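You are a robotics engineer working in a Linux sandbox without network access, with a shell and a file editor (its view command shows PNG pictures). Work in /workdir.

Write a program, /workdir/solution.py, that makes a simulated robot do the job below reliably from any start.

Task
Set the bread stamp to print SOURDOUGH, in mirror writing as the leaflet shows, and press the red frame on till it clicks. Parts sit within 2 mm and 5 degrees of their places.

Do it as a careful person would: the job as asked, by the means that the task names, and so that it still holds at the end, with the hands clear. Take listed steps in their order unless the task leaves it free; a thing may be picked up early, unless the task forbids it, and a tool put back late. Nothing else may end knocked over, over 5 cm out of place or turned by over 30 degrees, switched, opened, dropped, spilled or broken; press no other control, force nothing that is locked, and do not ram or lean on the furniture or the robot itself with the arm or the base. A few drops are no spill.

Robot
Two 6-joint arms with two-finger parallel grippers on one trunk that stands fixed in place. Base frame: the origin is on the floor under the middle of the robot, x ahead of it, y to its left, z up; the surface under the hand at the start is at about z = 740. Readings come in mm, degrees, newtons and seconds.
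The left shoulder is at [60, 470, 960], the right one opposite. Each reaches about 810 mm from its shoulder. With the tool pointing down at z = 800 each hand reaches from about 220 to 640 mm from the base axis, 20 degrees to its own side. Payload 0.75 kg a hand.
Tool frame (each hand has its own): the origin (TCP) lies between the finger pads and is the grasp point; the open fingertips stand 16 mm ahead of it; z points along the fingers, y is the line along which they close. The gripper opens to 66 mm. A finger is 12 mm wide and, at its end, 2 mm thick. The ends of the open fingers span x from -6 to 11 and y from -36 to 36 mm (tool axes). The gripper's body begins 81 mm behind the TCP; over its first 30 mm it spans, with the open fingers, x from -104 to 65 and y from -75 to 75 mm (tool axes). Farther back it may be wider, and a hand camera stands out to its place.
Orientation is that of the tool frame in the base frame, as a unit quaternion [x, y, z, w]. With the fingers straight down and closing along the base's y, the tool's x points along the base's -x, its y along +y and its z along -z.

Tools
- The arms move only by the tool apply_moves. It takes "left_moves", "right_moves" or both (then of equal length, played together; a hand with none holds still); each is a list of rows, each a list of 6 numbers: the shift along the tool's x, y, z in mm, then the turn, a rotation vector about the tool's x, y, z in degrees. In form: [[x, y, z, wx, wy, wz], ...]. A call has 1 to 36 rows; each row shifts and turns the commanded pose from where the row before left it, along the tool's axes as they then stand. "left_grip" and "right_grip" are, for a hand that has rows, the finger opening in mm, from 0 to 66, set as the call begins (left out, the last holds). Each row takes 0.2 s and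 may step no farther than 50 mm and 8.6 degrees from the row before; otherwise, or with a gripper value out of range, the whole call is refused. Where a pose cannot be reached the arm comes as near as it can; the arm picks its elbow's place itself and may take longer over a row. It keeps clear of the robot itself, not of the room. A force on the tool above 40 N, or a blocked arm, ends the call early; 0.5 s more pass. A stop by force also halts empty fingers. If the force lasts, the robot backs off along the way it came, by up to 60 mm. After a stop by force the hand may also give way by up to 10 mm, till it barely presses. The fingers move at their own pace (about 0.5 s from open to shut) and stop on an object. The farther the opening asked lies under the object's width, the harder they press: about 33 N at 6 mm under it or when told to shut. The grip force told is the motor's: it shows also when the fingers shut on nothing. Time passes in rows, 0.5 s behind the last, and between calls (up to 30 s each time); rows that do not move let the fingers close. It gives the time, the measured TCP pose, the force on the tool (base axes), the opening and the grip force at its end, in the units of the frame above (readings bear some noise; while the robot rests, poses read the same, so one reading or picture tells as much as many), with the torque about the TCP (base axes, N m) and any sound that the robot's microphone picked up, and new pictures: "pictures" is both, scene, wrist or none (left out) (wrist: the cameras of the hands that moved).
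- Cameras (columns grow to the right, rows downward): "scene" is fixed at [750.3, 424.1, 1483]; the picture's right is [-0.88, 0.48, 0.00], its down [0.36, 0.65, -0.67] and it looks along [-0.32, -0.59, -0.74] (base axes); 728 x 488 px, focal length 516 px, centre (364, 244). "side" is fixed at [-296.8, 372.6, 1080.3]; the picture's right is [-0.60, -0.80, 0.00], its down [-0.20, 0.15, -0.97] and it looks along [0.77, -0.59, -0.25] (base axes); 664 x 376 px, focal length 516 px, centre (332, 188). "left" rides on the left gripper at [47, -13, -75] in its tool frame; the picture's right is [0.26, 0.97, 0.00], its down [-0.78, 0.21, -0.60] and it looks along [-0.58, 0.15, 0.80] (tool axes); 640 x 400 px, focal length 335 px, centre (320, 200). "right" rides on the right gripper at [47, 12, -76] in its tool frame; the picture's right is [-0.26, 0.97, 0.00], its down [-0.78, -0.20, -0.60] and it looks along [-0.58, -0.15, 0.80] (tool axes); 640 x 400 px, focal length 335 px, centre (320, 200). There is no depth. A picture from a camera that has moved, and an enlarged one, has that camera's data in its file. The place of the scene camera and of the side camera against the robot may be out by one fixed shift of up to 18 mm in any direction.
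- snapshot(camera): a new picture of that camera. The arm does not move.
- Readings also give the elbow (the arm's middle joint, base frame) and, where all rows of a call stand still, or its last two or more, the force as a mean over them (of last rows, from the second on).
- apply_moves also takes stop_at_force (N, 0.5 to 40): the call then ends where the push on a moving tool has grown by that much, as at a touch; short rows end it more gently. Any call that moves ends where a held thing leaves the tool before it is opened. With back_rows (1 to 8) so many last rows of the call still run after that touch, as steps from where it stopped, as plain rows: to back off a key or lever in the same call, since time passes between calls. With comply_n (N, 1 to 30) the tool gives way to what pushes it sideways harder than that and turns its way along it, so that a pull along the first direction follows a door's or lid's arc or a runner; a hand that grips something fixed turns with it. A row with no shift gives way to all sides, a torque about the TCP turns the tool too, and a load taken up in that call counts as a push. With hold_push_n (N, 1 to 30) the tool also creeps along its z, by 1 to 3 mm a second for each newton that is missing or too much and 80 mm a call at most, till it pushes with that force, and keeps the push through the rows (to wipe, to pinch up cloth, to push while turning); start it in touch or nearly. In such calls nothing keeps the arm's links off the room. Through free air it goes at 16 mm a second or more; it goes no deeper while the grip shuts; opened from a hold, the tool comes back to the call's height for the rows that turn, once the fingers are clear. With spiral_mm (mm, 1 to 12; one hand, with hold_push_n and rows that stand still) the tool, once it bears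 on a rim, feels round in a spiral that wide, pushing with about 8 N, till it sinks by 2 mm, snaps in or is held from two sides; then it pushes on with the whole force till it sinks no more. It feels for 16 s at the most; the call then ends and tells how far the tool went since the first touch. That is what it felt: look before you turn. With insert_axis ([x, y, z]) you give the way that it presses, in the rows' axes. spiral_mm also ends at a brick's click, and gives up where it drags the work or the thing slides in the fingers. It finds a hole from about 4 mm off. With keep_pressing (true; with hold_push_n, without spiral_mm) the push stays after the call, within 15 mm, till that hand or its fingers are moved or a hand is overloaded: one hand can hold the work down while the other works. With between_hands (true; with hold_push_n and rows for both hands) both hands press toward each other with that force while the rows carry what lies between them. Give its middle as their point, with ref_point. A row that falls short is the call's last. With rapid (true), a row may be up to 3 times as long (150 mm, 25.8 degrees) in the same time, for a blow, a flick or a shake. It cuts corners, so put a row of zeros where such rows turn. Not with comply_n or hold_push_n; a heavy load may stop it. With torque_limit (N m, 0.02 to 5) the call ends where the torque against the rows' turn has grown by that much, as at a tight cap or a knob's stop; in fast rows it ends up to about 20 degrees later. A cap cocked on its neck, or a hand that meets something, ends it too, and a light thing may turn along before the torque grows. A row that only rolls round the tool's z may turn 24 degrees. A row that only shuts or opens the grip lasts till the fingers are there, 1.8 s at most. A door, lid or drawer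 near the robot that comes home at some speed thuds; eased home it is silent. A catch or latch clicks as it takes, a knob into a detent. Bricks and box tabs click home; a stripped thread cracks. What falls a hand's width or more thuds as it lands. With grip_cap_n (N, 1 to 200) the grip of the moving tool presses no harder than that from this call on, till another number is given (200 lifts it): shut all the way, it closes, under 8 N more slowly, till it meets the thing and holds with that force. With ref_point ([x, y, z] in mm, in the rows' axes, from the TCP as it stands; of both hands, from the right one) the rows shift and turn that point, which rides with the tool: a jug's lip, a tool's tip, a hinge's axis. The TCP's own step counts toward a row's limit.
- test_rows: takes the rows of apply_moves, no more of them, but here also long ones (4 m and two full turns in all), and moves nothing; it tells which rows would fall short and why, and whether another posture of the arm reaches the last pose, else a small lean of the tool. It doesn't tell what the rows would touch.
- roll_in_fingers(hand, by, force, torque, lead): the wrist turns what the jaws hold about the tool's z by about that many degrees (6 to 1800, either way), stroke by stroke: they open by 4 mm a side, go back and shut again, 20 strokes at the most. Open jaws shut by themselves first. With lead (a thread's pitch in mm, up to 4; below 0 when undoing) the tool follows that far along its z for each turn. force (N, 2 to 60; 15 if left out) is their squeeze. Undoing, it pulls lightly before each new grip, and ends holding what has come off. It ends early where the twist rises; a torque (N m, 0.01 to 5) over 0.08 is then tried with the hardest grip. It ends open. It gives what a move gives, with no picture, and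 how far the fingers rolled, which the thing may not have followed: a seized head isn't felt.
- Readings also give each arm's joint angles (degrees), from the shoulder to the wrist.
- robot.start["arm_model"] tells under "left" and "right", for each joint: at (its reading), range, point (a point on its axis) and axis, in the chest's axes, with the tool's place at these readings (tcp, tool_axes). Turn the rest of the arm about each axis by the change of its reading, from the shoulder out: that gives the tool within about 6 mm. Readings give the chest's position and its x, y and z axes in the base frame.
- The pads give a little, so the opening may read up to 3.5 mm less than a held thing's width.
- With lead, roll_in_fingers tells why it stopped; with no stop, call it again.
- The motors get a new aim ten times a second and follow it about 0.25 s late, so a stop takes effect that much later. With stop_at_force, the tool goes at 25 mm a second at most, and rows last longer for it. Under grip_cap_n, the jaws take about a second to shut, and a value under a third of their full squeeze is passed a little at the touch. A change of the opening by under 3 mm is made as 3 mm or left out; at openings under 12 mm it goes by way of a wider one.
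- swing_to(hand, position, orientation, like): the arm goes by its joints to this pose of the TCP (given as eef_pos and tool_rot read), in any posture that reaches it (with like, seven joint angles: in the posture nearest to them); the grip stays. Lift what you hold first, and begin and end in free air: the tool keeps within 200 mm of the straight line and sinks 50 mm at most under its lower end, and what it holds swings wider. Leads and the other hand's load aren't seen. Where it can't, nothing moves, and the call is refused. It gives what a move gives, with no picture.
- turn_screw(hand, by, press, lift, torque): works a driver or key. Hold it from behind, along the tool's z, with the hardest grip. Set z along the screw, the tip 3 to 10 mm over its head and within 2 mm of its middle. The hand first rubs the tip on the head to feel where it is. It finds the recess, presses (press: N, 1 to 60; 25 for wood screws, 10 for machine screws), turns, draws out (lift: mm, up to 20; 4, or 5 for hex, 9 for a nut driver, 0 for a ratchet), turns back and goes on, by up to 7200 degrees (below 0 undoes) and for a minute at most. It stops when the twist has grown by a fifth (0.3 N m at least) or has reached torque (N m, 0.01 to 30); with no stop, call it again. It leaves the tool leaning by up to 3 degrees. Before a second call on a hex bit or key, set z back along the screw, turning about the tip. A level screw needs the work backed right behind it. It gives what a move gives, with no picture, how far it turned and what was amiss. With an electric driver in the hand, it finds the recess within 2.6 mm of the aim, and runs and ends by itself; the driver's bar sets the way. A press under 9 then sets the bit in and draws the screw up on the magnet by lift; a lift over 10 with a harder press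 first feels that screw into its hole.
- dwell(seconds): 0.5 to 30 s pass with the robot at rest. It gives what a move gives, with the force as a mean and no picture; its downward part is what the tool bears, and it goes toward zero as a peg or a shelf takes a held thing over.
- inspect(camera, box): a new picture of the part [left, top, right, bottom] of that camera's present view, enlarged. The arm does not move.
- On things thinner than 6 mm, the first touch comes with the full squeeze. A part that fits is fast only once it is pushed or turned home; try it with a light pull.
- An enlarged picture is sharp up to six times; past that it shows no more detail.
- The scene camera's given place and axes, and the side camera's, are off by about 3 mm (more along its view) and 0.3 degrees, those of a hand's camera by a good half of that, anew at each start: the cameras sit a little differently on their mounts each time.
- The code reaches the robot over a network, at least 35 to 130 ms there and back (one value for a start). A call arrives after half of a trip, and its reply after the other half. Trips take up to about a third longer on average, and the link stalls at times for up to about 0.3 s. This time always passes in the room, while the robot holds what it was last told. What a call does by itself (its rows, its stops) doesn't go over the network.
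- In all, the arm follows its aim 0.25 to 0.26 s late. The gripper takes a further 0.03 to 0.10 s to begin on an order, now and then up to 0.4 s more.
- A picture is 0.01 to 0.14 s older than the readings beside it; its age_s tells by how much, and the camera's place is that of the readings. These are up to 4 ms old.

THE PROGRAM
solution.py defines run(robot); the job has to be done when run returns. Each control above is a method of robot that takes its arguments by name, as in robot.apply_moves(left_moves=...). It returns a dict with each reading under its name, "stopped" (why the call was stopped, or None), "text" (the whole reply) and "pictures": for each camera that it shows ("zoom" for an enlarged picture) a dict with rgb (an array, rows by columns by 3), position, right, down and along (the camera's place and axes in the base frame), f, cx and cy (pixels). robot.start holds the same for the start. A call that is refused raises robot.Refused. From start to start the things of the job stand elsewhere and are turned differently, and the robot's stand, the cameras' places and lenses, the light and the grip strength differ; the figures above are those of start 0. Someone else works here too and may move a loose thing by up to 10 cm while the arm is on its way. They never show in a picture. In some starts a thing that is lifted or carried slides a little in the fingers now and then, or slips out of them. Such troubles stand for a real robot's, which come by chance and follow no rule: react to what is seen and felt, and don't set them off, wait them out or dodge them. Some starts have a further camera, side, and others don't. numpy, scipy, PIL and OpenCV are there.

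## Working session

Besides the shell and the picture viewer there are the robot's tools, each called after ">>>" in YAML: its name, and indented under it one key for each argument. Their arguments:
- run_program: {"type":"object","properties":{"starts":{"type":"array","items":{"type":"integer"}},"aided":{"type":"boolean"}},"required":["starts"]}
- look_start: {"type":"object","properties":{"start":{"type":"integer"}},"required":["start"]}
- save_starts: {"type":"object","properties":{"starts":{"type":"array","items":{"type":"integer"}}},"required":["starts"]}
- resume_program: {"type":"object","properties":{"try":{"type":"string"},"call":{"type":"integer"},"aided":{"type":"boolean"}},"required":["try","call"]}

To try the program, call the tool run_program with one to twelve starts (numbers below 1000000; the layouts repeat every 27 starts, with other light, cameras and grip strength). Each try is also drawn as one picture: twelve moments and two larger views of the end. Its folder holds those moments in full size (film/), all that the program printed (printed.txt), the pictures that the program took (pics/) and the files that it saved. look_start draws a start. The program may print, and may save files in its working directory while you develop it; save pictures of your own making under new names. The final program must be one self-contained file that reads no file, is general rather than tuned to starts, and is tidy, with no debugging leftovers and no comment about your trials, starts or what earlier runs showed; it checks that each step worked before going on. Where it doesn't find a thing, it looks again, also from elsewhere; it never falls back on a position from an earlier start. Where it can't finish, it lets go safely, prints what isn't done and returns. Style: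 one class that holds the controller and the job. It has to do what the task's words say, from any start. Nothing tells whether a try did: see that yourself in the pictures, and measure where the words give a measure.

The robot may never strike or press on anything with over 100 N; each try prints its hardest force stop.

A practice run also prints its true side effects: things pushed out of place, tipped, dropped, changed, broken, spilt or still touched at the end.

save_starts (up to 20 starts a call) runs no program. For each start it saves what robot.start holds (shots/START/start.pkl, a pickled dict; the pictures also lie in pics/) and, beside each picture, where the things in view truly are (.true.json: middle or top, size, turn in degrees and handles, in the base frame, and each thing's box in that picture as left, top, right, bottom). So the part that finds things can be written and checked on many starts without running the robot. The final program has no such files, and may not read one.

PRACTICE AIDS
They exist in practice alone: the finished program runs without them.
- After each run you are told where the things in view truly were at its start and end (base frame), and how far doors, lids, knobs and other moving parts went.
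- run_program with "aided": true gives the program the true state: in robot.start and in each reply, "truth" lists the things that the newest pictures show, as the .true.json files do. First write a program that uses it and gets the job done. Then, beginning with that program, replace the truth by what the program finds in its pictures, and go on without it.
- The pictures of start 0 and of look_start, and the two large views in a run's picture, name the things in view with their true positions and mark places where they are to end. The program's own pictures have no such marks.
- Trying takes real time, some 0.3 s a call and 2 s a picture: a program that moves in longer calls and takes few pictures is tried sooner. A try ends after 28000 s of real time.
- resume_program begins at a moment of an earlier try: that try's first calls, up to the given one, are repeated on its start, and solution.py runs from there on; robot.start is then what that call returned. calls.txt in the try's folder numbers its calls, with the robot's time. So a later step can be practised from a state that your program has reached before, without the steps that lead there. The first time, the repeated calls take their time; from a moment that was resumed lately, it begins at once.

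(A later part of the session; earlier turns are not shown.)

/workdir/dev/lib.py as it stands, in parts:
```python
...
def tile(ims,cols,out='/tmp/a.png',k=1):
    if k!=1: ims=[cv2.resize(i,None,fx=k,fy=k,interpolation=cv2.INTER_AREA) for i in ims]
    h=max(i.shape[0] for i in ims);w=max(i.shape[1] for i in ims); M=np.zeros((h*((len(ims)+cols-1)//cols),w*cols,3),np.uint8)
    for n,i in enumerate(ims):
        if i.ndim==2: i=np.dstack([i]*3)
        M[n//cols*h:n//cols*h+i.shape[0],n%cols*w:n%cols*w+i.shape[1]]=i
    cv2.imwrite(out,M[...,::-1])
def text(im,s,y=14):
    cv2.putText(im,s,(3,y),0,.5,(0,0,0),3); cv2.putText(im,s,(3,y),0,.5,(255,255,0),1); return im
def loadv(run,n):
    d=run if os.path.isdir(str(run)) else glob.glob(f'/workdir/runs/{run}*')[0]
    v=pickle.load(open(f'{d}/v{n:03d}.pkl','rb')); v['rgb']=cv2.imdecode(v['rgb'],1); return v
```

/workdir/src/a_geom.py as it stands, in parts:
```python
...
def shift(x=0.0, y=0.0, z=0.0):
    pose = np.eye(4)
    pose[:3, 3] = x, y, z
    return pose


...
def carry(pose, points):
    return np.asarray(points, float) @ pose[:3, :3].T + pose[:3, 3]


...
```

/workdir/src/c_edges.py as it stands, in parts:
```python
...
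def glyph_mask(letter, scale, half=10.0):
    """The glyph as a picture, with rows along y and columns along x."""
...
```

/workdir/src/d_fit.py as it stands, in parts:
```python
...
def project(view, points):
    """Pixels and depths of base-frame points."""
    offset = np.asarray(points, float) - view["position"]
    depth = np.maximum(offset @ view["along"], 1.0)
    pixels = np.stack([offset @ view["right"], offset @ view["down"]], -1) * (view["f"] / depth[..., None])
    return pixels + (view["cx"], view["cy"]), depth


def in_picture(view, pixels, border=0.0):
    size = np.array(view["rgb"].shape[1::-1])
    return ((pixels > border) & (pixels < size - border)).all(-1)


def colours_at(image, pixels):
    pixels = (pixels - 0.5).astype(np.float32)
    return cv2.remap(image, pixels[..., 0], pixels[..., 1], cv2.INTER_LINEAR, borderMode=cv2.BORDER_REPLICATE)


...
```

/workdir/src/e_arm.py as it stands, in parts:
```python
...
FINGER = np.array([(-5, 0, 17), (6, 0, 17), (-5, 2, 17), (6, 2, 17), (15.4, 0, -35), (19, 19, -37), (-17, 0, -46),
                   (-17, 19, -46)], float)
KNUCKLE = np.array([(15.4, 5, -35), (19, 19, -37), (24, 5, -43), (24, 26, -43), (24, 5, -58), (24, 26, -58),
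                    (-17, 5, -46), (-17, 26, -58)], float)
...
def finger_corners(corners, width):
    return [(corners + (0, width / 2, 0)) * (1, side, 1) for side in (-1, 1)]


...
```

>>> run_program:
  starts: [0]

```text
start 0: the program ran to its end; ended at 68 s after 68 calls; force stops 0; side effects: none; picture: runs/011_start0/film.png
truly, at the start (base frame, mm): bread stamp block middle [479.0, -119.0, 758.0], turned -93.0 degrees; letter s block middle [495.0, 133.0, 753.0], turned -174.0 degrees; letter o block middle [345.0, -208.0, 753.0], turned 108.0 degrees; letter u block middle [320.0, -19.0, 753.0], turned 71.0 degrees; letter r block middle [412.0, -144.0, 753.0], turned 164.0 degrees; letter d block middle [557.0, 60.0, 753.0], turned -113.0 degrees; letter o block middle [380.0, -54.0, 753.0], turned 1.0 degrees; letter u block middle [419.0, -296.0, 753.0], turned 148.0 degrees; letter g block middle [306.0, -257.0, 753.0], turned -142.0 degrees; letter h block middle [384.0, 194.0, 753.0], turned -45.0 degrees; stamp frame middle [599.0, -123.0, 745.0], turned -94.0 degrees; letter y block middle [327.0, -105.0, 753.0], turned -85.0 degrees; letter e block middle [482.0, -285.0, 753.0], turned -98.0 degrees; thermometer middle [362.0, 255.0, 748.0], turned -82.0 degrees; green mailer right inner wall middle [402.0, 353.0, 741.0], turned to 0.0 degrees (shut 90.0, open 0.0); salt box middle [537.0, 330.0, 748.0], turned -98.0 degrees
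truly, at the end (base frame, mm): bread stamp block middle [484.0, -117.0, 758.0], turned -93.0 degrees; letter s block middle [495.0, 133.0, 753.0], turned -174.0 degrees; letter o block middle [345.0, -208.0, 753.0], turned 108.0 degrees; letter u block middle [320.0, -19.0, 753.0], turned 71.0 degrees; letter r block middle [482.0, -137.0, 774.0], turned -93.0 degrees; letter d block middle [557.0, 60.0, 753.0], turned -113.0 degrees; letter o block middle [380.0, -54.0, 753.0], turned 1.0 degrees; letter u block middle [481.0, -163.0, 775.0], turned -93.0 degrees; letter g block middle [306.0, -257.0, 753.0], turned -142.0 degrees; letter h block middle [384.0, 194.0, 753.0], turned -45.0 degrees; stamp frame middle [599.0, -123.0, 745.0], turned -94.0 degrees; letter e block middle [482.0, -285.0, 753.0], turned -98.0 degrees; letter y block middle [327.0, -105.0, 753.0], turned -85.0 degrees; green mailer right front ear middle [320.0, 426.0, 741.0], turned to -0.0 degrees (shut 90.0, open 0.0); green mailer right wall top middle [402.0, 385.0, 741.0], turned to 0.0 degrees (shut 90.0, open 0.0); green mailer right outer wall middle [402.0, 417.0, 741.0], turned to -0.0 degrees (shut 90.0, open 0.0)
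truly, parts that move: green mailer right inner wall turns from 90 (shut) to 0 (open) degrees: 0 at the start, 0 to 0 on the way, 0 at the end; green mailer right front ear turns from 90 (shut) to 0 (open) degrees: -0 at the start, -0 to -0 on the way, -0 at the end; green mailer right wall top turns from 90 (shut) to 0 (open) degrees: 0 at the start, 0 to 0 on the way, 0 at the end; green mailer right outer wall turns from 90 (shut) to 0 (open) degrees: -0 at the start, -0 to -0 on the way, -0 at the end
 0.75 -2.73  2.77  0.54] lean [-0.84 -0.26]
   t=56.1 r n=1 err [-0.56 -4.18 -5.32] q [-0.23  0.8  -0.48 -0.43  0.99 -0.  ] F [-12.4, -10.6, 8.7]  
21 scores 0.47 0.75 66 held [ 9.06 -1.42  7.13 -1.82  1.68  0.81] REL [ 7.16 -1.51  0.62 -0.36 -4.44  0.24] lean [1.06 0.4 ]
   t=57.1 r n=1 err [ 0.73 -5.84 -4.56] q [-0.48  0.74 -0.56 -0.47  1.17 -0.  ] F [6.3, 2.6, 3.5]  
22 scores 0.42 0.74 66 held [ 8.05 -1.78  6.94 -0.99  1.97  0.68] REL [ 6.81 -1.42 -1.5   0.02 -1.53 -0.24] lean [0.81 0.06]
   t=58.2 r n=1 err [ 0.52 -2.98 -0.79] q [-0.21  0.12 -0.12 -0.37  0.47  0.07] F [-9.5, -7.0, 1.3]  
23 scores 0.4 0.75 65 held [ 7.38 -2.62  5.88 -1.53  2.49  0.87] REL [ 2.58 -0.16  2.6  -1.    1.01  0.26] lean [-0.99 -0.21]
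   t=59.2 r n=1 err [ 3.23 -3.19 -2.43] q [-0.42  0.57 -0.63 -0.25  0.39 -0.36] F [-9.7, -7.5, 1.9]  
24 scores 0.32 0.73 62 held [ 6.35 -2.25  6.04 -1.37  4.14  0.5 ] REL [ 2.14  3.68  1.67 -0.12  1.19 -0.2 ] lean [ 0.11 -0.19]
   t=60.3 r n=1 err [ 1.06 -2.04 -0.11] q [-0.09  0.21 -0.45 -0.55  0.65 -0.02] F [-7.9, -6.1, 0.9]  
25 scores 0.35 0.77 64 held [ 7.05 -1.03  5.81 -1.2   3.88  0.18] REL [ 2.68  2.76  4.48  0.53 -0.01 -0.07] lean [-0.84  0.45]
   t=61.4 r n=1 err [ 1.66 -3.36 -4.61] q [-0.3   0.8  -0.62 -0.36  0.56  0.11] F [-8.8, -8.5, 9.2]  
26 scores 0.39 0.78 67 held [ 6.58 -0.33  4.89  1.04  2.68 -0.26] REL [ 3.74  2.3  -1.54  1.71 -2.24 -0.64] lean [ 0.35 -0.11]
   t=62.7 r n=2 err [ 2.86 -3.16  0.02] q [-0.33  0.3  -0.64 -0.47  0.68  0.2 ] F [-5.8, -3.5, 12.1]  
27 scores 0.35 0.71 69 held [ 5.54 -0.36  3.46  0.09  2.74 -0.01] REL [ 2.71  2.24 -3.77 -0.98 -0.63 -0.01] lean [0.22 0.05]
   t=63.9 r n=2 err [ 2.41 -2.51  3.96] q [-0.37 -0.09 -0.72 -0.14  1.18 -0.1 ] F [3.3, -0.6, 7.7]  
28 scores 0.37 0.69 73 held [ 5.52 -0.43  2.92 -0.93  1.91  0.22] REL [ 2.34  2.22 -4.46 -1.5  -0.72  0.27] lean [-0.33 -0.2 ]
   t=65.4 r n=3 err [ 2.82 -2.2   6.98] q [-0.37 -0.34 -0.9  -0.19  1.59 -0.19] F [2.0, -1.1, 13.1]  
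29 scores 0.34 0.76 73 held [ 5.65 -0.84  3.19 -0.34  2.06 -0.36] REL [ 2.19  2.45 -4.54  0.56  0.07 -0.39] lean [-0.11  0.18]
 30.0
right_gripper_force: 1.0
right_joint angles: [33.5, 43.4, 0.0, 76.9, 9.5, 54.9, -59.6]
right_elbow: [267.9, -332.0, 1137.0]
right joints allow a turn about the tool's z of: [230.0, -110.0]
chest position: [-0.0, 0.1, 960.0]
chest axes: [[1.0, 0.0, 0.0001], [0.0, 1.0, 0.0], [-0.0001, 0.0, 1.0]]
   t=68.1 r n=4 err [ -2.5  -2.8 -13.2] q [-0.12  1.7  -0.52 -0.03  0.73 -0.54] F [0.5, 0.4, -5.5]
```

```bash
cd /workdir; head -62 runs/011_start0/printed.txt | cut -c1-200; python3 - <<'E'
exec(open('/workdir/dev/lib.py').read())
tile([text(loadv('011',n)['rgb'],str(n)) for n in (1,2,3,4,5,6,11,12,14,15,18,19)],3,k=.8)
E
```

```text
   t=3.3 l n=13 err [-1.3 -0.8 -4.1] q [ 0.35  0.08  0.74 -0.7  -0.58  0.09] F [4.0, -2.7, 2.3]  
R [  48.72   48.79   82.92  -19.87   43.51 -101.37] [ 33.6   52.22  69.01  15.56  50.75 117.56]
   t=9.2 r n=26 err [  0.64  -2.88 -11.53] q [-0.19  1.72 -0.57 -0.23  0.34  0.16] F [1.1, 0.7, 2.0]  
1 letter 0.85 [ 411.06 -148.27  740.      0.     -0.    164.65] tip [-0.33 -1.9   0.  ] -1.27139129043519
   t=10.7 r n=3 err [ -0.52  -5.18 -11.7 ] q [-0.26  1.44  0.03 -0.41 -0.09  0.11] F [0.0, 1.5, 2.6]  
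2 letter 0.83 [ 411.25 -148.22  740.      0.      0.    164.51] tip [-0.48 -1.88  0.  ] -1.5724667178825484
   t=12.1 r n=2 err [ -1.4   -4.94 -10.9 ] q [-0.05  1.54 -0.37 -0.61  0.64 -0.02] F [-1.6, -3.6, 1.3]  
3 at grasp 0.33 [-0.61 -5.55 11.28 -4.24  0.5  -0.72]
width 24.9 33.6
   t=14.5 r n=3 err [ 0.2 -3.7 -8.9] q [-0.27  1.3  -0.39 -0.07  0.46 -0.42] F [-1.1, -0.3, -5.9]  
width 24.9 32.8
   t=24.6 r n=43 err [ -1.65  -1.19 -12.1 ] q [ 0.04  1.61 -0.61 -0.25  0.47 -0.21] F [0.9, 2.0, 2.2]  
4 scores 0.86 0.91 81 held [-0.31  0.55 12.14 -0.92  0.43 -0.17] REL [ 0.8  -4.05 30.35 -2.69 -2.41 -0.98] lean [ 1.83 -0.8 ]
   t=25.9 r n=2 err [ -2.    -3.47 -12.32] q [-0.1   1.53 -0.46 -0.5   0.55  0.47] F [3.6, 2.6, 6.4]  
5 scores 0.88 0.86 92 held [-0.54  1.28 13.46 -0.22 -1.14 -0.28] REL [ 3.35 -2.23  0.82 -1.12 -3.04 -0.08] lean [ 0.27 -0.59]
   t=26.9 r n=1 err [-0.02 -0.74 -4.38] q [-0.06  0.74 -0.55 -0.19  0.47  0.06] F [8.2, 4.6, 1.3]  
6 scores 0.86 0.87 95 held [-0.92  1.39 13.23  0.02 -1.37 -0.44] REL [ 0.48 -0.48 -0.79 -0.32 -0.55  0.01] lean [-0.09 -0.06]
   t=28.0 r n=1 err [-0.4  -0.31 -4.74] q [ 0.05  0.65 -0.28 -0.23  0.05  0.34] F [0.0, 0.6, -0.9]  
7 scores 0.86 0.87 95 held [-0.73  1.27 13.36  0.12 -1.5  -0.32] REL [ 0.48 -0.52 -0.79 -0.31 -0.58  0.  ] lean [ 0.05 -0.07]
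   t=29.0 r n=1 err [-0.65 -0.41 -4.65] q [ 0.11  0.65 -0.35 -0.49  0.21  0.27] F [-0.3, 2.6, -1.2]  
8 scores 0.86 0.87 95 held [-0.79  1.18 13.29  0.06 -1.53 -0.45] REL [ 0.56 -0.7  -0.7  -0.3  -0.61  0.03] lean [-0.    0.05]
   t=30.1 r n=1 err [-0.73 -0.37 -4.55] q [ 0.14  0.67 -0.45 -0.63  0.34  0.56] F [1.1, 0.1, -0.5]  
9 scores 0.86 0.87 95 held [-0.54  1.15 13.4   0.07 -1.43 -0.43] REL [ 0.6  -0.79 -0.63 -0.47 -0.63  0.07] lean [ 0.05 -0.1 ]
   t=31.1 r n=1 err [-0.67 -0.51 -4.48] q [ 0.09  0.7  -0.5  -0.51  0.46  0.44] F [3.5, 2.3, -0.8]  
10 scores 0.86 0.87 96 held [-0.62  1.13 13.28  0.04 -1.45 -0.43] REL [ 0.65 -0.82 -0.6  -0.49 -0.64  0.07] lean [-0.01  0.01]
   t=32.2 r n=1 err [-0.7  -0.45 -4.55] q [ 0.09  0.72 -0.53 -0.52  0.49  0.45] F [2.8, 2.9, -0.5]  
11 scores 0.87 0.87 96 held [-0.52  1.13 13.29  0.05 -1.45 -0.43] REL [ 0.68 -0.84 -0.56 -0.49 -0.61  0.05] lean [-0.03 -0.01]
   t=33.3 r n=1 err [0.18 0.01 0.99] q [-0.03 -0.03 -0.18 -0.05  0.32  0.02] F [4.3, 2.2, 9.9]  
12 scores 0.88 0.86 93 held [-0.62  1.29 13.61 -0.12 -1.54 -0.47] REL [-0.14 -0.05 -0.78 -0.19 -0.02  0.03] lean [-0.09  0.08]
   t=34.7 r n=3 err [0.31 0.35 6.93] q [-0.14 -0.56 -0.41  0.14  1.22  0.51] F [-9.5, -7.5, 23.5]  
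13 scores 0.88 0.87 93 held [-0.7   1.31 13.3   0.06 -1.54 -0.26] REL [-0.31 -0.03 -1.01 -0.3   0.16 -0.13] lean [0.07 0.  ]
   t=36.4 r n=4 err [ 0.55  0.86 10.89] q [-0.07 -1.02 -0.42 -0.1   1.46  0.44] F [-16.8, -11.2, 28.7]  
14 scores 0.87 0.87 93 held [-0.6   1.09 13.62  0.11 -1.52 -0.29] REL [-0.63  0.09 -0.97 -0.18  0.26 -0.02] lean [-0.01 -0.03]
t_width: 29.8
right_gripper_force: 0.1
right_joint angles: [31.6, 41.9, 0.0, 81.8, 22.9, 48.4, 109.6]
right_elbow: [269.1, -342.0, 1143.2]
right joints allow a turn about the tool's z of: [60.0, -280.0]
chest position: [0.1, 0.1, 960.0]
chest axes: [[1.0, 0.0, 0.0], [0.0, 1.0, 0.0], [0.0, 0.0, 1.0]]
   t=40.1 r n=4 err [ -1.5  -2.5 -12.5] q [ 0.    1.5  -0.37 -0.6   0.25  0.21] F [0.8, 0.5, -5.2]  
U [ 29.33  37.74 102.87 -11.46  34.21  70.75] [ 31.96  51.26  69.6   13.25  53.18 -63.27]
   t=43.5 r n=13 err [-1.78 -1.81 -9.21] q [-0.15  1.35 -0.02  0.11 -0.18 -0.73] F [0.9, 1.5, 3.1]  
16 letter 0.83 [ 417.23 -297.63  740.     -0.     -0.    149.1 ] tip [-1.18 -1.09  0.03] -1.4300256679163112
   t=45.0 r n=3 err [-0.69 -2.75 -8.36] q [-0.35  1.55 -0.66  0.31  0.56 -1.22] F [0.9, 1.4, 3.5]  
17 letter 0.86 [ 417.56 -297.95  740.     -0.      0.    148.82] tip [-0.96 -0.89  0.03] -1.8300880036792933
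   t=46.3 r n=2 err [-1.23 -3.34 -7.86] q [-0.42  1.35 -0.45  0.41  0.36 -0.9 ] F [1.7, -0.3, 3.3]  
18 at grasp 0.85 [-0.73 -3.54  7.55 -0.97  1.04 -0.51]
width 24.8 32.8
   t=48.8 r n=3 err [-1.9 -0.9 -6.9] q [-0.02  1.09 -0.14  0.13  0.11  0.06] F [-1.2, 0.1, -5.0]  
width 24.8 33.0
   t=53.7 r n=21 err [ -0.09  -4.47 -11.66] q [-0.36  1.41 -0.24 -0.19  0.22  0.22] F [2.0, 1.2, 3.0]  
19 scores 0.35 0.85 74 held [ 7.48 -1.17  5.83 -0.95  0.93  0.43] REL [12.83  0.3  25.54 -1.65 -0.9  -1.08] lean [0.97 0.36]
   t=55.0 r n=2 err [ -2.95  -4.81 -11.59] q [-0.23  1.34 -0.18 -0.22  0.75  0.13] F [0.0, -0.5, 3.8]  
20 scores 0.36 0.73 76 held [ 6.79 -1.39  5.72 -1.9   4.03  0.94] REL [ 4.43 -3.89  0.75 -2.73  2.77  0.54] lean [-0.84 -0.26]
   t=56.1 r n=1 err [-0.56 -4.18 -5.32] q [-0.23  0.8  -0.48 -0.43  0.99 -0.  ] F [-12.4, -10.6, 8.7]  
21 scores 0.47 0.75 66 held [ 9.06 -1.42  7.13 -1.82  1.68  0.81] REL [ 7.16 -1.51  0.62 -0.36 -4.44  0.24] lean [1.06 0.4 ]
   t=57.1 r n=1 err [ 0.73 -5.84 -4.56] q [-0.48  0.74 -0.56 -0.47  1.17 -0.  ] F [6.3, 2.6, 3.5]  
22 scores 0.42 0.74 66 held [ 8.05 -1.78  6.94 -0.99  1.97  0.68] REL [ 6.81 -1.42 -1.5   0.02 -1.53 -0.24] lean [0.81 0.06]
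   t=58.2 r n=1 err [ 0.52 -2.98 -0.79] q [-0.21  0.12 -0.12 -0.37  0.47  0.07] F [-9.5, -7.0, 1.3]  
23 scores 0.4 0.75 65 held [ 7.38 -2.62  5.88 -1.53  2.49  0.87] REL [ 2.58 -0.16  2.6  -1.    1.01  0.26] lean [-0.99 -0.21]
   t=59.2 r n=1 err [ 3.23 -3.19 -2.43] q [-0.42  0.57 -0.63 -0.25  0.39 -0.36] F [-9.7, -7.5, 1.9]  
```

View /tmp/a.png

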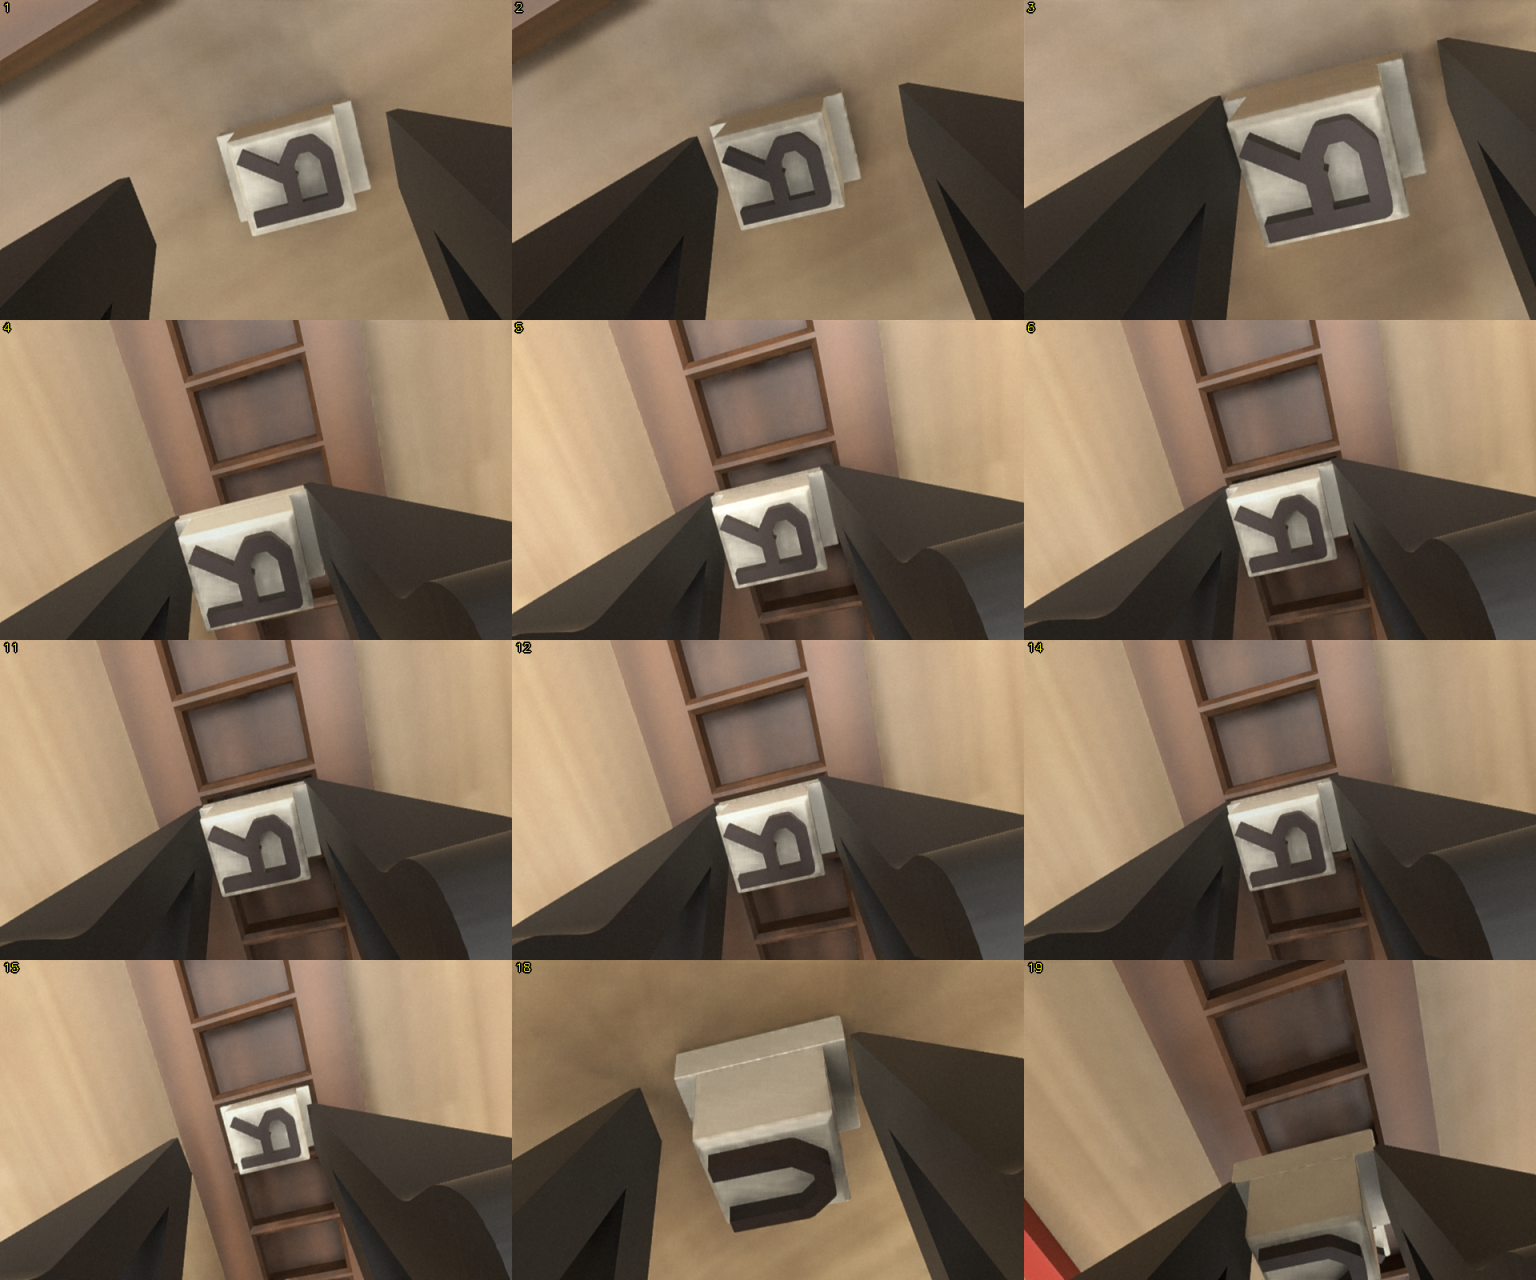

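```bash
cd /workdir; python3 - <<'E'
exec(open('/workdir/dev/lib.py').read())
L=pickle.load(open('runs/011_start0/log.pkl','rb'))
for hand,t,q0,a0,path,a,q,F,r,w in L:
    prev=path[-2] if len(path)>1 else q0
    print(f'{t:5.1f}','q',q.round(0),'last',(path[-1]-prev).round(1),'q-aim',q-a)
E
```

```text
  3.3 q [-20. -18. 116.  -1.  83. -20.] last [0. 0. 0. 0. 0. 0.] q-aim [ 0.35 -0.67  0.74 -0.7  -0.58  0.09]
  9.2 q [  49.   44.   81.  -18.   52. -105.] last [ 0.   2.1  1.  -0.7 -2.9  1.1] q-aim [-0.19  0.17 -1.02 -0.08  0.54  0.01]
 10.7 q [  47.   47.   83.  -17.   47. -106.] last [-0.3  0.6  0.5  0.6 -1.5 -0.6] q-aim [-0.01 -0.11 -0.42 -0.56  0.11  0.26]
 12.1 q [  48.   50.   83.  -18.   45. -105.] last [ 0.1  0.8  0.1 -0.2 -1.6  0.7] q-aim [-0.24 -0.01 -0.75 -0.46  0.84 -0.17]
 14.5 q [  47.   44.   82.  -15.   52. -108.] last [ 0.  -2.2 -0.5  0.6  2.7 -1. ] q-aim [-0.27  1.35  0.06 -0.22  0.26 -0.27]
 24.6 q [ 33.  51.  66.  16.  58. 118.] last [ 0.   1.6  1.   0.4 -2.5 -0.8] q-aim [ 0.04  0.06 -1.06 -0.4   0.67 -0.06]
 25.9 q [ 33.  53.  69.  18.  51. 114.] last [-0.2  0.3  1.7  1.2 -3.4 -2.2] q-aim [ 0.15 -0.02 -0.91 -0.65  0.75  0.62]
 26.9 q [ 32.  53.  70.  21.  49. 111.] last [-0.6 -1.   1.9  3.5 -2.9 -3.5] q-aim [ 0.19  0.79 -1.   -0.34  0.67  0.21]
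 28.0 q [ 32.  53.  70.  21.  49. 111.] last [-0.1 -0.7  0.4  0.5 -0.2 -0.4] q-aim [ 0.21  0.7  -0.73 -0.38  0.25  0.49]
 29.0 q [ 32.  53.  70.  21.  49. 111.] last [-0.1 -0.7  0.4  0.5 -0.2 -0.5] q-aim [ 0.3   0.7  -0.8  -0.64  0.41  0.42]
 30.1 q [ 32.  53.  70.  21.  49. 111.] last [-0.1 -0.6  0.4  0.5 -0.2 -0.5] q-aim [ 0.36  0.72 -0.9  -0.78  0.54  0.71]
 31.1 q [ 32.  53.  70.  21.  49. 111.] last [-0.1 -0.7  0.5  0.5 -0.5 -0.4] q-aim [ 0.24  0.75 -0.95 -0.66  0.66  0.59]
 32.2 q [ 32.  53.  70.  21.  49. 111.] last [-0.1 -0.7  0.5  0.5 -0.5 -0.5] q-aim [ 0.24  0.77 -0.98 -0.67  0.69  0.6 ]
 33.3 q [ 32.  53.  71.  22.  48. 110.] last [-0.1 -0.   0.6  0.7 -1.1 -0.8] q-aim [ 0.11 -0.58 -0.63 -0.2   0.52  0.17]
 34.7 q [ 32.  53.  71.  22.  48. 110.] last [ 0.   0.2  0.1  0.1 -0.4 -0.2] q-aim [-0.15 -2.11 -0.68  0.05  1.42  0.66]
 36.4 q [ 32.  53.  70.  22.  48. 110.] last [ 0.   0.3  0.1  0.  -0.4 -0.2] q-aim [-0.1  -2.57 -0.61 -0.14  1.66  0.59]
 40.1 q [ 32.  50.  69.  21.  53. 112.] last [ 0.  -1.  -0.3 -0.4  1.2  0.6] q-aim [ 0.    1.55  0.08 -0.45  0.05  0.06]
 43.5 q [ 29.  31. 101.  -9.  44.  67.] last [ 0.   2.5  1.1 -0.5 -3.5  0.8] q-aim [-0.15 -0.2  -0.47  0.26  0.02 -0.88]
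 45.0 q [ 29.  36. 102. -11.  40.  68.] last [ 0.1  1.3  0.2 -0.8 -1.5  0.7] q-aim [-0.59  0.   -1.11  0.46  0.76 -1.37]
 46.3 q [ 29.  40. 102. -13.  36.  70.] last [ 0.2  1.   0.5 -1.  -2.2  1.7] q-aim [-0.67 -0.2  -0.9   0.56  0.56 -1.05]
 48.8 q [ 29.  32. 101. -10.  45.  68.] last [ 0.  -2.6 -0.6  0.6  3.2 -0.9] q-aim [-0.02  1.14  0.31 -0.02 -0.09  0.21]
 53.7 q [ 32.  50.  67.  11.  59. -61.] last [ 0.   1.6  1.   0.3 -2.5 -0.6] q-aim [-0.36 -0.14 -0.69 -0.34  0.42  0.37]
 55.0 q [ 33.  53.  67.  11.  56. -61.] last [ 0.6  0.7  0.2  0.1 -1.8 -0.2] q-aim [-0.48 -0.21 -0.63 -0.34  0.95  0.28]
 56.1 q [ 35.  54.  65.   6.  57. -56.] last [ 1.8  0.1 -1.2 -4.8 -0.1  4.8] q-aim [-0.48 -0.54 -0.03 -0.28  1.15 -0.15]
 57.1 q [ 33.  54.  67.  10.  55. -59.] last [-0.9 -1.2  1.9  4.5 -3.3 -3.2] q-aim [-0.23  0.79 -1.01 -0.62  1.37  0.15]
 58.2 q [ 33.  53.  66.  11.  56. -60.] last [-0.  -0.2 -0.7  1.5  0.2 -1. ] q-aim [-0.18  0.17  0.33 -0.52  0.27  0.22]
 59.2 q [ 34.  54.  65.   9.  56. -58.] last [ 0.8 -0.1 -0.3 -1.8 -0.2  2. ] q-aim [-0.67  0.25 -0.18 -0.1   0.59 -0.51]
 60.3 q [ 34.  54.  64.   7.  57. -57.] last [ 0.9 -0.2 -0.3 -1.4  0.9  1.5] q-aim [-0.34  0.26  0.   -0.4   0.45 -0.17]
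 61.4 q [ 34.  55.  63.   7.  59. -57.] last [ 0.3  0.2 -0.3  0.3  0.5  0.1] q-aim [-0.55 -0.75 -0.17 -0.51  0.36 -0.01]
 62.7 q [ 33.  56.  62.  10.  60. -60.] last [-0.4  0.2 -0.1  1.7  0.2 -1.5] q-aim [-0.08 -1.25 -0.24 -0.62  0.48  0.35]
 63.9 q [ 33.  55.  63.  10.  58. -60.] last [ 0.2 -0.2  0.9  0.1 -1.3 -0. ] q-aim [-0.62 -0.04 -1.17 -0.23  1.38 -0.09]
 65.4 q [ 33.  54.  65.  10.  56. -60.] last [ 0.2 -0.1  0.9  0.  -1.3  0.1] q-aim [-0.62 -0.34 -1.35 -0.19  1.79 -0.27]
 68.1 q [ 33.  53.  64.   9.  61. -59.] last [ 0.  -0.9 -0.4 -0.1  1.3  0.2] q-aim [-0.12  1.75 -0.07  0.09  0.53 -0.69]
```

```bash
cd /workdir; python3 - <<'E'
import pickle,numpy as np
np.set_printoptions(precision=2,suppress=True,linewidth=200)
for n in ('rows3','swing'):
    L=pickle.load(open(f'runs/010_start0/{n}.pkl','rb'))
    A=np.array([l[2] for l in L]);Q=np.array([l[3] for l in L]); print(n,A[0])
    for i in list(range(0,20,4))+list(range(20,60,1 if n=='swing' else 4))+list(range(60,80,4)): print(i,(A[i,0]-A[0,0]).round(2),Q[i]-A[i])
E
```

```text
rows3 [ 34.18  48.69  65.86  20.15  55.69 114.2 ]
0 0.0 [-0.17 -0.12 -0.07 -0.71  0.14  0.38]
4 0.32 [-0.26  0.14  0.05 -0.5   0.25  0.11]
8 0.64 [-0.33  0.11 -0.03 -0.43  0.2   0.07]
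12 0.96 [-0.23 -0.    0.03 -0.57  0.25 -0.01]
16 1.28 [-0.15  0.28 -0.2  -0.84  0.5   0.21]
20 1.44 [-0.05  0.24 -0.03 -0.33  0.17  0.18]
24 1.12 [ 0.25  0.72 -0.64 -0.48  0.41  0.39]
28 0.8 [ 0.33  0.99 -0.82 -0.36  0.65  0.54]
32 0.48 [ 0.25  1.31 -0.83 -0.38  0.59  0.27]
36 0.16 [ 0.09  1.33 -0.28 -0.42  0.11  0.17]
40 -0.16 [ 0.31  1.63 -0.76 -0.6   0.76  0.55]
44 -0.48 [ 0.24  1.81 -1.04 -0.36  0.89  0.51]
48 -0.8 [ 0.25  1.57 -0.82 -0.44  0.48  0.29]
52 -1.12 [ 0.28  1.76 -1.03 -0.52  0.91  0.45]
56 -1.44 [ 0.22  1.52 -0.6  -0.5   0.4   0.56]
60 -1.6 [ 0.12  1.51 -0.63 -0.65  0.42  0.78]
64 -1.28 [-0.17  1.18 -0.22 -0.61  0.22  0.39]
68 -0.96 [-0.12  0.75  0.15 -0.56 -0.1   0.09]
72 -0.64 [-0.3   0.38  0.44 -0.52 -0.04  0.04]
76 -0.32 [-0.34  0.04  0.2  -0.56  0.38 -0.03]
swing [ 34.18  48.69  65.86  20.15  55.69 114.2 ]
0 0.0 [-0.35  0.45  0.29  0.02 -0.2  -0.12]
4 0.32 [-0.3   0.63  0.73 -0.13 -0.07 -0.42]
8 0.64 [-0.23  0.4   0.96 -0.24 -0.23 -0.1 ]
12 0.96 [-0.23  0.52  0.95 -0.3  -0.07 -0.17]
16 1.28 [-0.33  0.48  0.98 -0.11 -0.08 -0.23]
20 1.44 [-0.19  0.7   0.58 -0.22  0.26 -0.17]
21 1.36 [-0.05  0.78  0.49 -0.2   0.06  0.03]
22 1.28 [ 0.04  0.88  0.39 -0.13  0.14  0.13]
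23 1.2 [0.07 1.04 0.16 0.05 0.45 0.08]
24 1.12 [ 0.13  1.06  0.19 -0.1   0.06  0.17]
25 1.04 [ 0.2   1.14  0.14 -0.02  0.12  0.23]
26 0.96 [0.22 1.24 0.03 0.07 0.23 0.25]
27 0.88 [ 0.2   1.3  -0.07  0.16  0.4   0.08]
28 0.8 [ 0.29  1.41 -0.08  0.06  0.2   0.2 ]
29 0.72 [0.21 1.44 0.14 0.17 0.2  0.06]
30 0.64 [ 0.31  1.5   0.11 -0.02  0.19  0.19]
31 0.56 [ 0.23  1.61 -0.04  0.08  0.36  0.12]
32 0.48 [ 0.26  1.69 -0.11  0.16  0.45  0.16]
33 0.4 [0.17 1.73 0.08 0.19 0.33 0.02]
34 0.32 [ 0.28  1.85  0.21  0.   -0.04 -0.01]
35 0.24 [0.28 1.84 0.26 0.08 0.01 0.07]
36 0.16 [0.25 1.9  0.16 0.16 0.17 0.05]
37 0.08 [ 0.16  2.    0.06  0.26  0.3  -0.04]
38 0.0 [0.26 2.07 0.08 0.02 0.09 0.08]
39 -0.08 [0.25 2.12 0.1  0.12 0.12 0.04]
40 -0.16 [ 0.23  2.2  -0.06  0.16  0.4   0.17]
41 -0.24 [ 0.32  2.09 -0.06 -0.25  0.36  0.27]
42 -0.32 [ 0.28  2.11 -0.05 -0.14  0.42  0.28]
43 -0.4 [ 0.28  2.24 -0.22 -0.06  0.57  0.31]
44 -0.48 [ 0.28  1.95  0.41  0.09 -0.24 -0.  ]
45 -0.56 [ 0.29  2.07  0.18  0.16 -0.03  0.05]
46 -0.64 [0.27 2.07 0.18 0.12 0.03 0.09]
47 -0.72 [0.24 2.11 0.1  0.18 0.3  0.02]
48 -0.8 [ 0.3   1.96  0.19 -0.05  0.12  0.13]
49 -0.88 [0.28 2.05 0.11 0.05 0.22 0.11]
50 -0.96 [ 0.27  2.12 -0.02  0.13  0.38  0.12]
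51 -1.04 [ 0.31  2.08 -0.   -0.13  0.28  0.23]
52 -1.12 [ 0.34  2.15 -0.06 -0.04  0.37  0.25]
53 -1.2 [ 0.3   2.24 -0.24 -0.14  0.61  0.42]
54 -1.28 [ 0.3   1.99  0.31  0.03 -0.15  0.04]
55 -1.36 [ 0.3   2.06  0.22  0.12 -0.02  0.05]
56 -1.44 [0.27 2.08 0.21 0.22 0.07 0.01]
57 -1.52 [ 0.31  2.04  0.09 -0.1   0.21  0.13]
58 -1.6 [ 0.34  2.11  0.03 -0.01  0.29  0.16]
59 -1.68 [ 0.18  2.18 -0.07  0.22  0.52 -0.06]
60 -1.6 [ 0.13  2.06  0.02 -0.02  0.41  0.06]
64 -1.28 [-0.2   1.65  0.53 -0.03 -0.32 -0.27]
68 -0.96 [-0.24  1.35  0.73 -0.29  0.04 -0.22]
72 -0.64 [-0.2   1.03  0.74 -0.29  0.15 -0.08]
76 -0.32 [-0.22  0.69  0.57 -0.25  0.37 -0.05]
```

```bash
cd /workdir; python3 - <<'E'
exec(open('/workdir/dev/lib.py').read())
ims=[]
for w in (0,18,30,66):
    p,st=pickle.load(open(f'runs/009_start3/w{w}.pkl','rb'))
    T=shift(*st['right_eef_pos']); T[:3,:3]=Rotation.from_quat(st['right_tool_rot']).as_matrix()
    im=p['rgb'].copy()
    for c in finger_corners(FINGER,st['right_width'])+finger_corners(KNUCKLE,st['right_width']):
        px=project(p,carry(T,c))[0]; cv2.polylines(im,[cv2.convexHull(px.astype(np.int32))],True,(0,255,0),1)
    ims.append(im)
tile(ims,2)
# glyph overlay
out=[]
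keep=pickle.load(open('/tmp/keep.pkl','rb'))
for n,p,P in keep:
    g=(np.arange(300)+.5)/300*24-12; X,Y=np.meshgrid(g,g)
    px=project(p,carry(P,np.stack([X,Y,0*X+26.5],-1).reshape(-1,3)))[0].reshape(300,300,2)
    im=colours_at(p['rgb'],px); im=np.clip(255*(im/255.)**.6,0,255).astype(np.uint8)
    m=glyph_mask(n,12.5,12); cv2.drawContours(im,cv2.findContours(m,cv2.RETR_LIST,cv2.CHAIN_APPROX_NONE)[0],-1,(0,255,0),1); out.append(im[::-1].copy())
tile(out,5,'/tmp/b.png')
E
```

```text
(no output)
```

View /tmp/a.png

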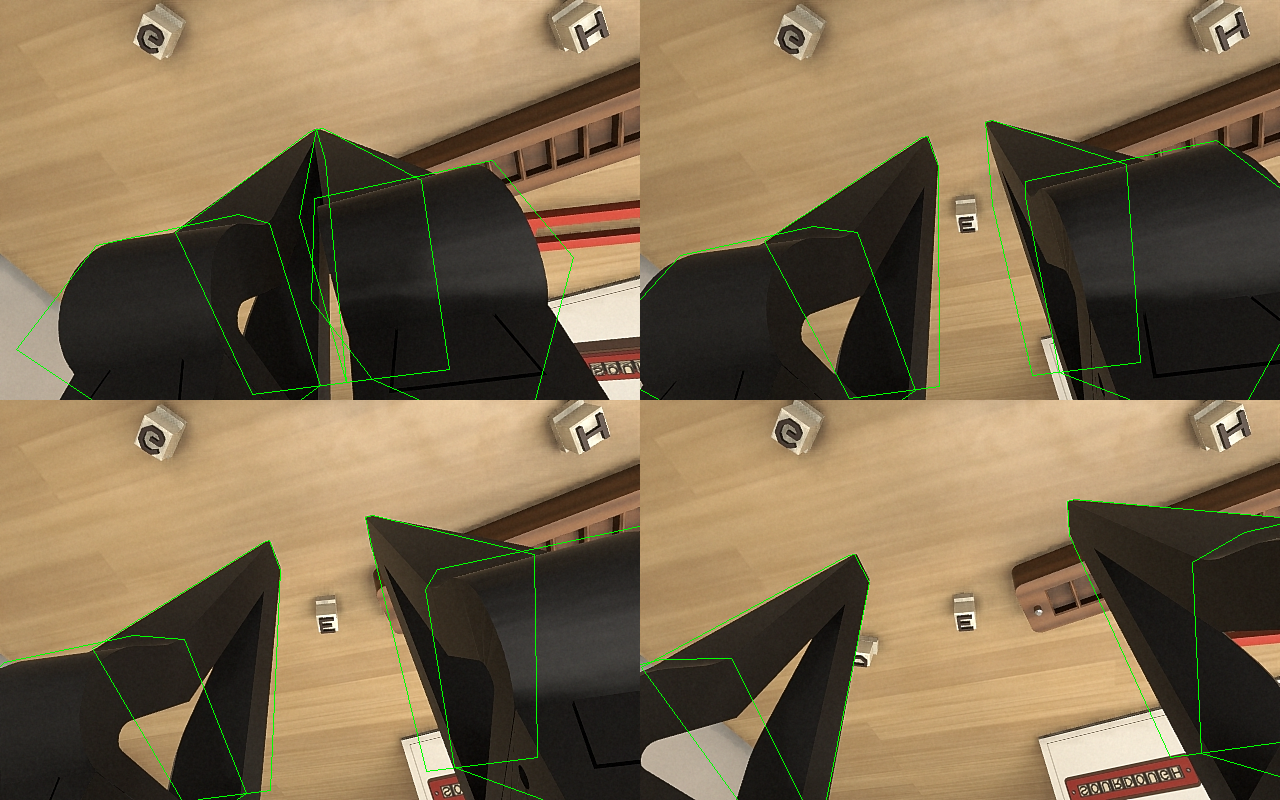

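View /tmp/b.png

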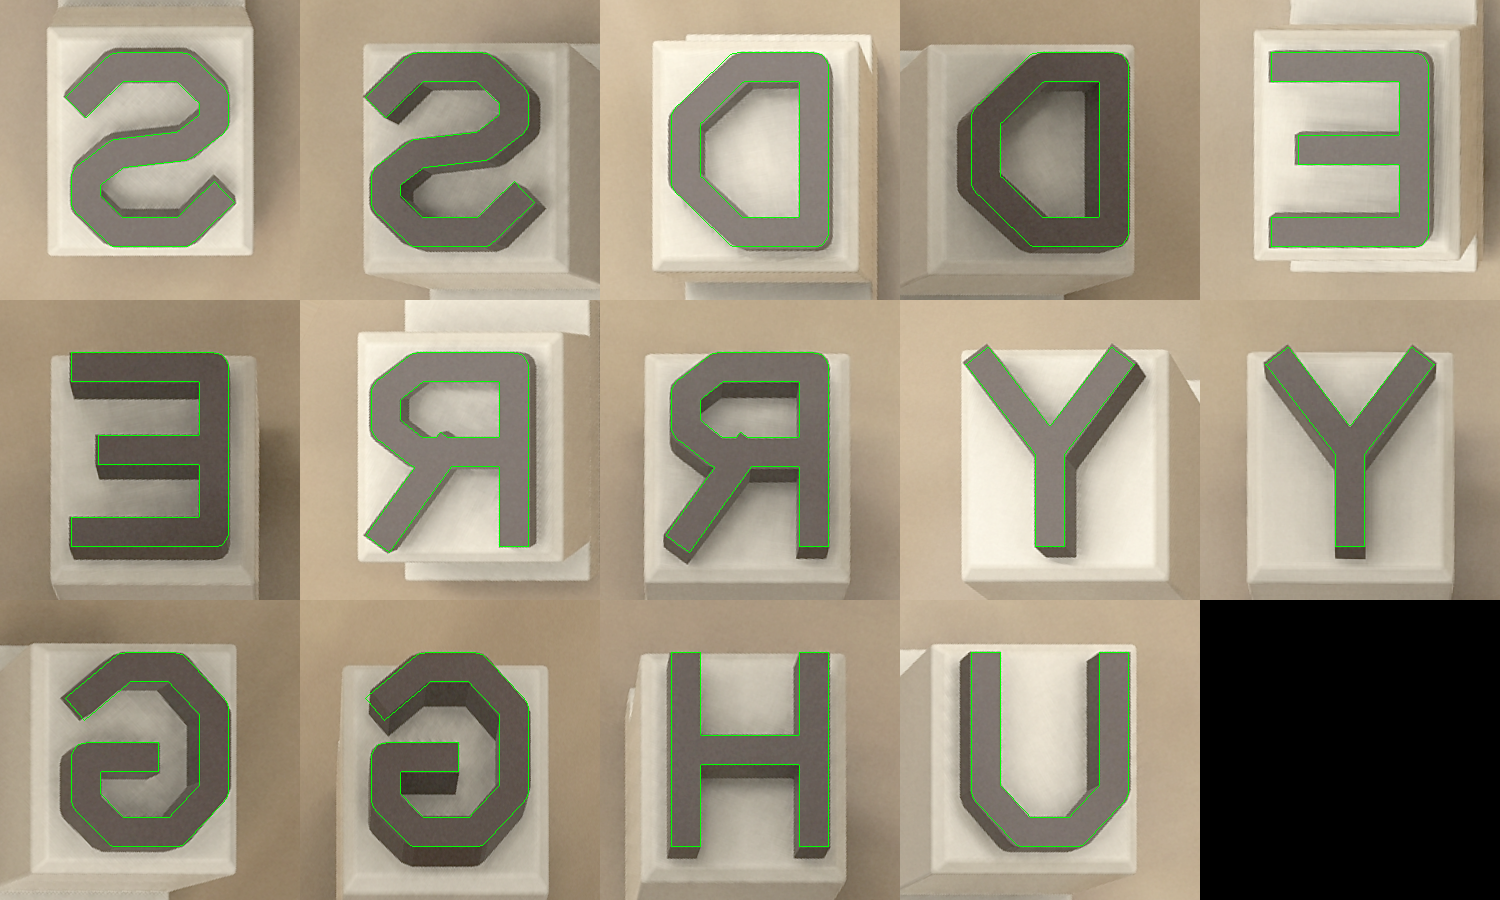

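```bash
cd /workdir; python3 - <<'E'
exec(open('/workdir/dev/lib.py').read())
d=pickle.load(open('shots/0/start.pkl','rb')); v={k:np.array(x) for k,x in d['pictures']['scene'].items()}
def hit(v,px,z):
    r=v['along']+v['right']*(px[0]-v['cx'])/v['f']+v['down']*(px[1]-v['cy'])/v['f']; return v['position']+r*(z-v['position'][2])/r[2]
for px in ((366,68),(728,345)): print([hit(v,px,z) for z in (833,820)])
print(hit(v,(341,107),740),hit(v,(640,488),740),hit(v,(48,190),740))
ims=[]
for s in range(0,27):
    d=pickle.load(open(f'shots/{s}/start.pkl','rb')); v={k:np.array(x) for k,x in d['pictures']['scene'].items()}
    X,Y=np.meshgrid(np.arange(900,150,-4.),np.arange(500,-700,-4.),indexing='ij')
    px,dep=project(v,np.stack([X,Y,0*X+740],-1)); im=colours_at(v['rgb'],px); im[~in_picture(v,px)]=0
    for x in (700,600): im[(900-x)//4,::6]=(0,0,255)
    im[::6,125]=(0,0,255)
    ims.append(text(im.copy(),str(s)))
tile(ims,5)
E
```

```text
[array([ 177.48, -603.98,  833.  ]), array([ 166.02, -624.54,  820.  ])]
[array([ 99.73, 333.86, 833.  ]), array([ 86.72, 332.06, 820.  ])]
[ 246.67 -610.87  740.  ] [312.07 407.41 740.  ] [ 943.43 -632.34  740.  ]
```

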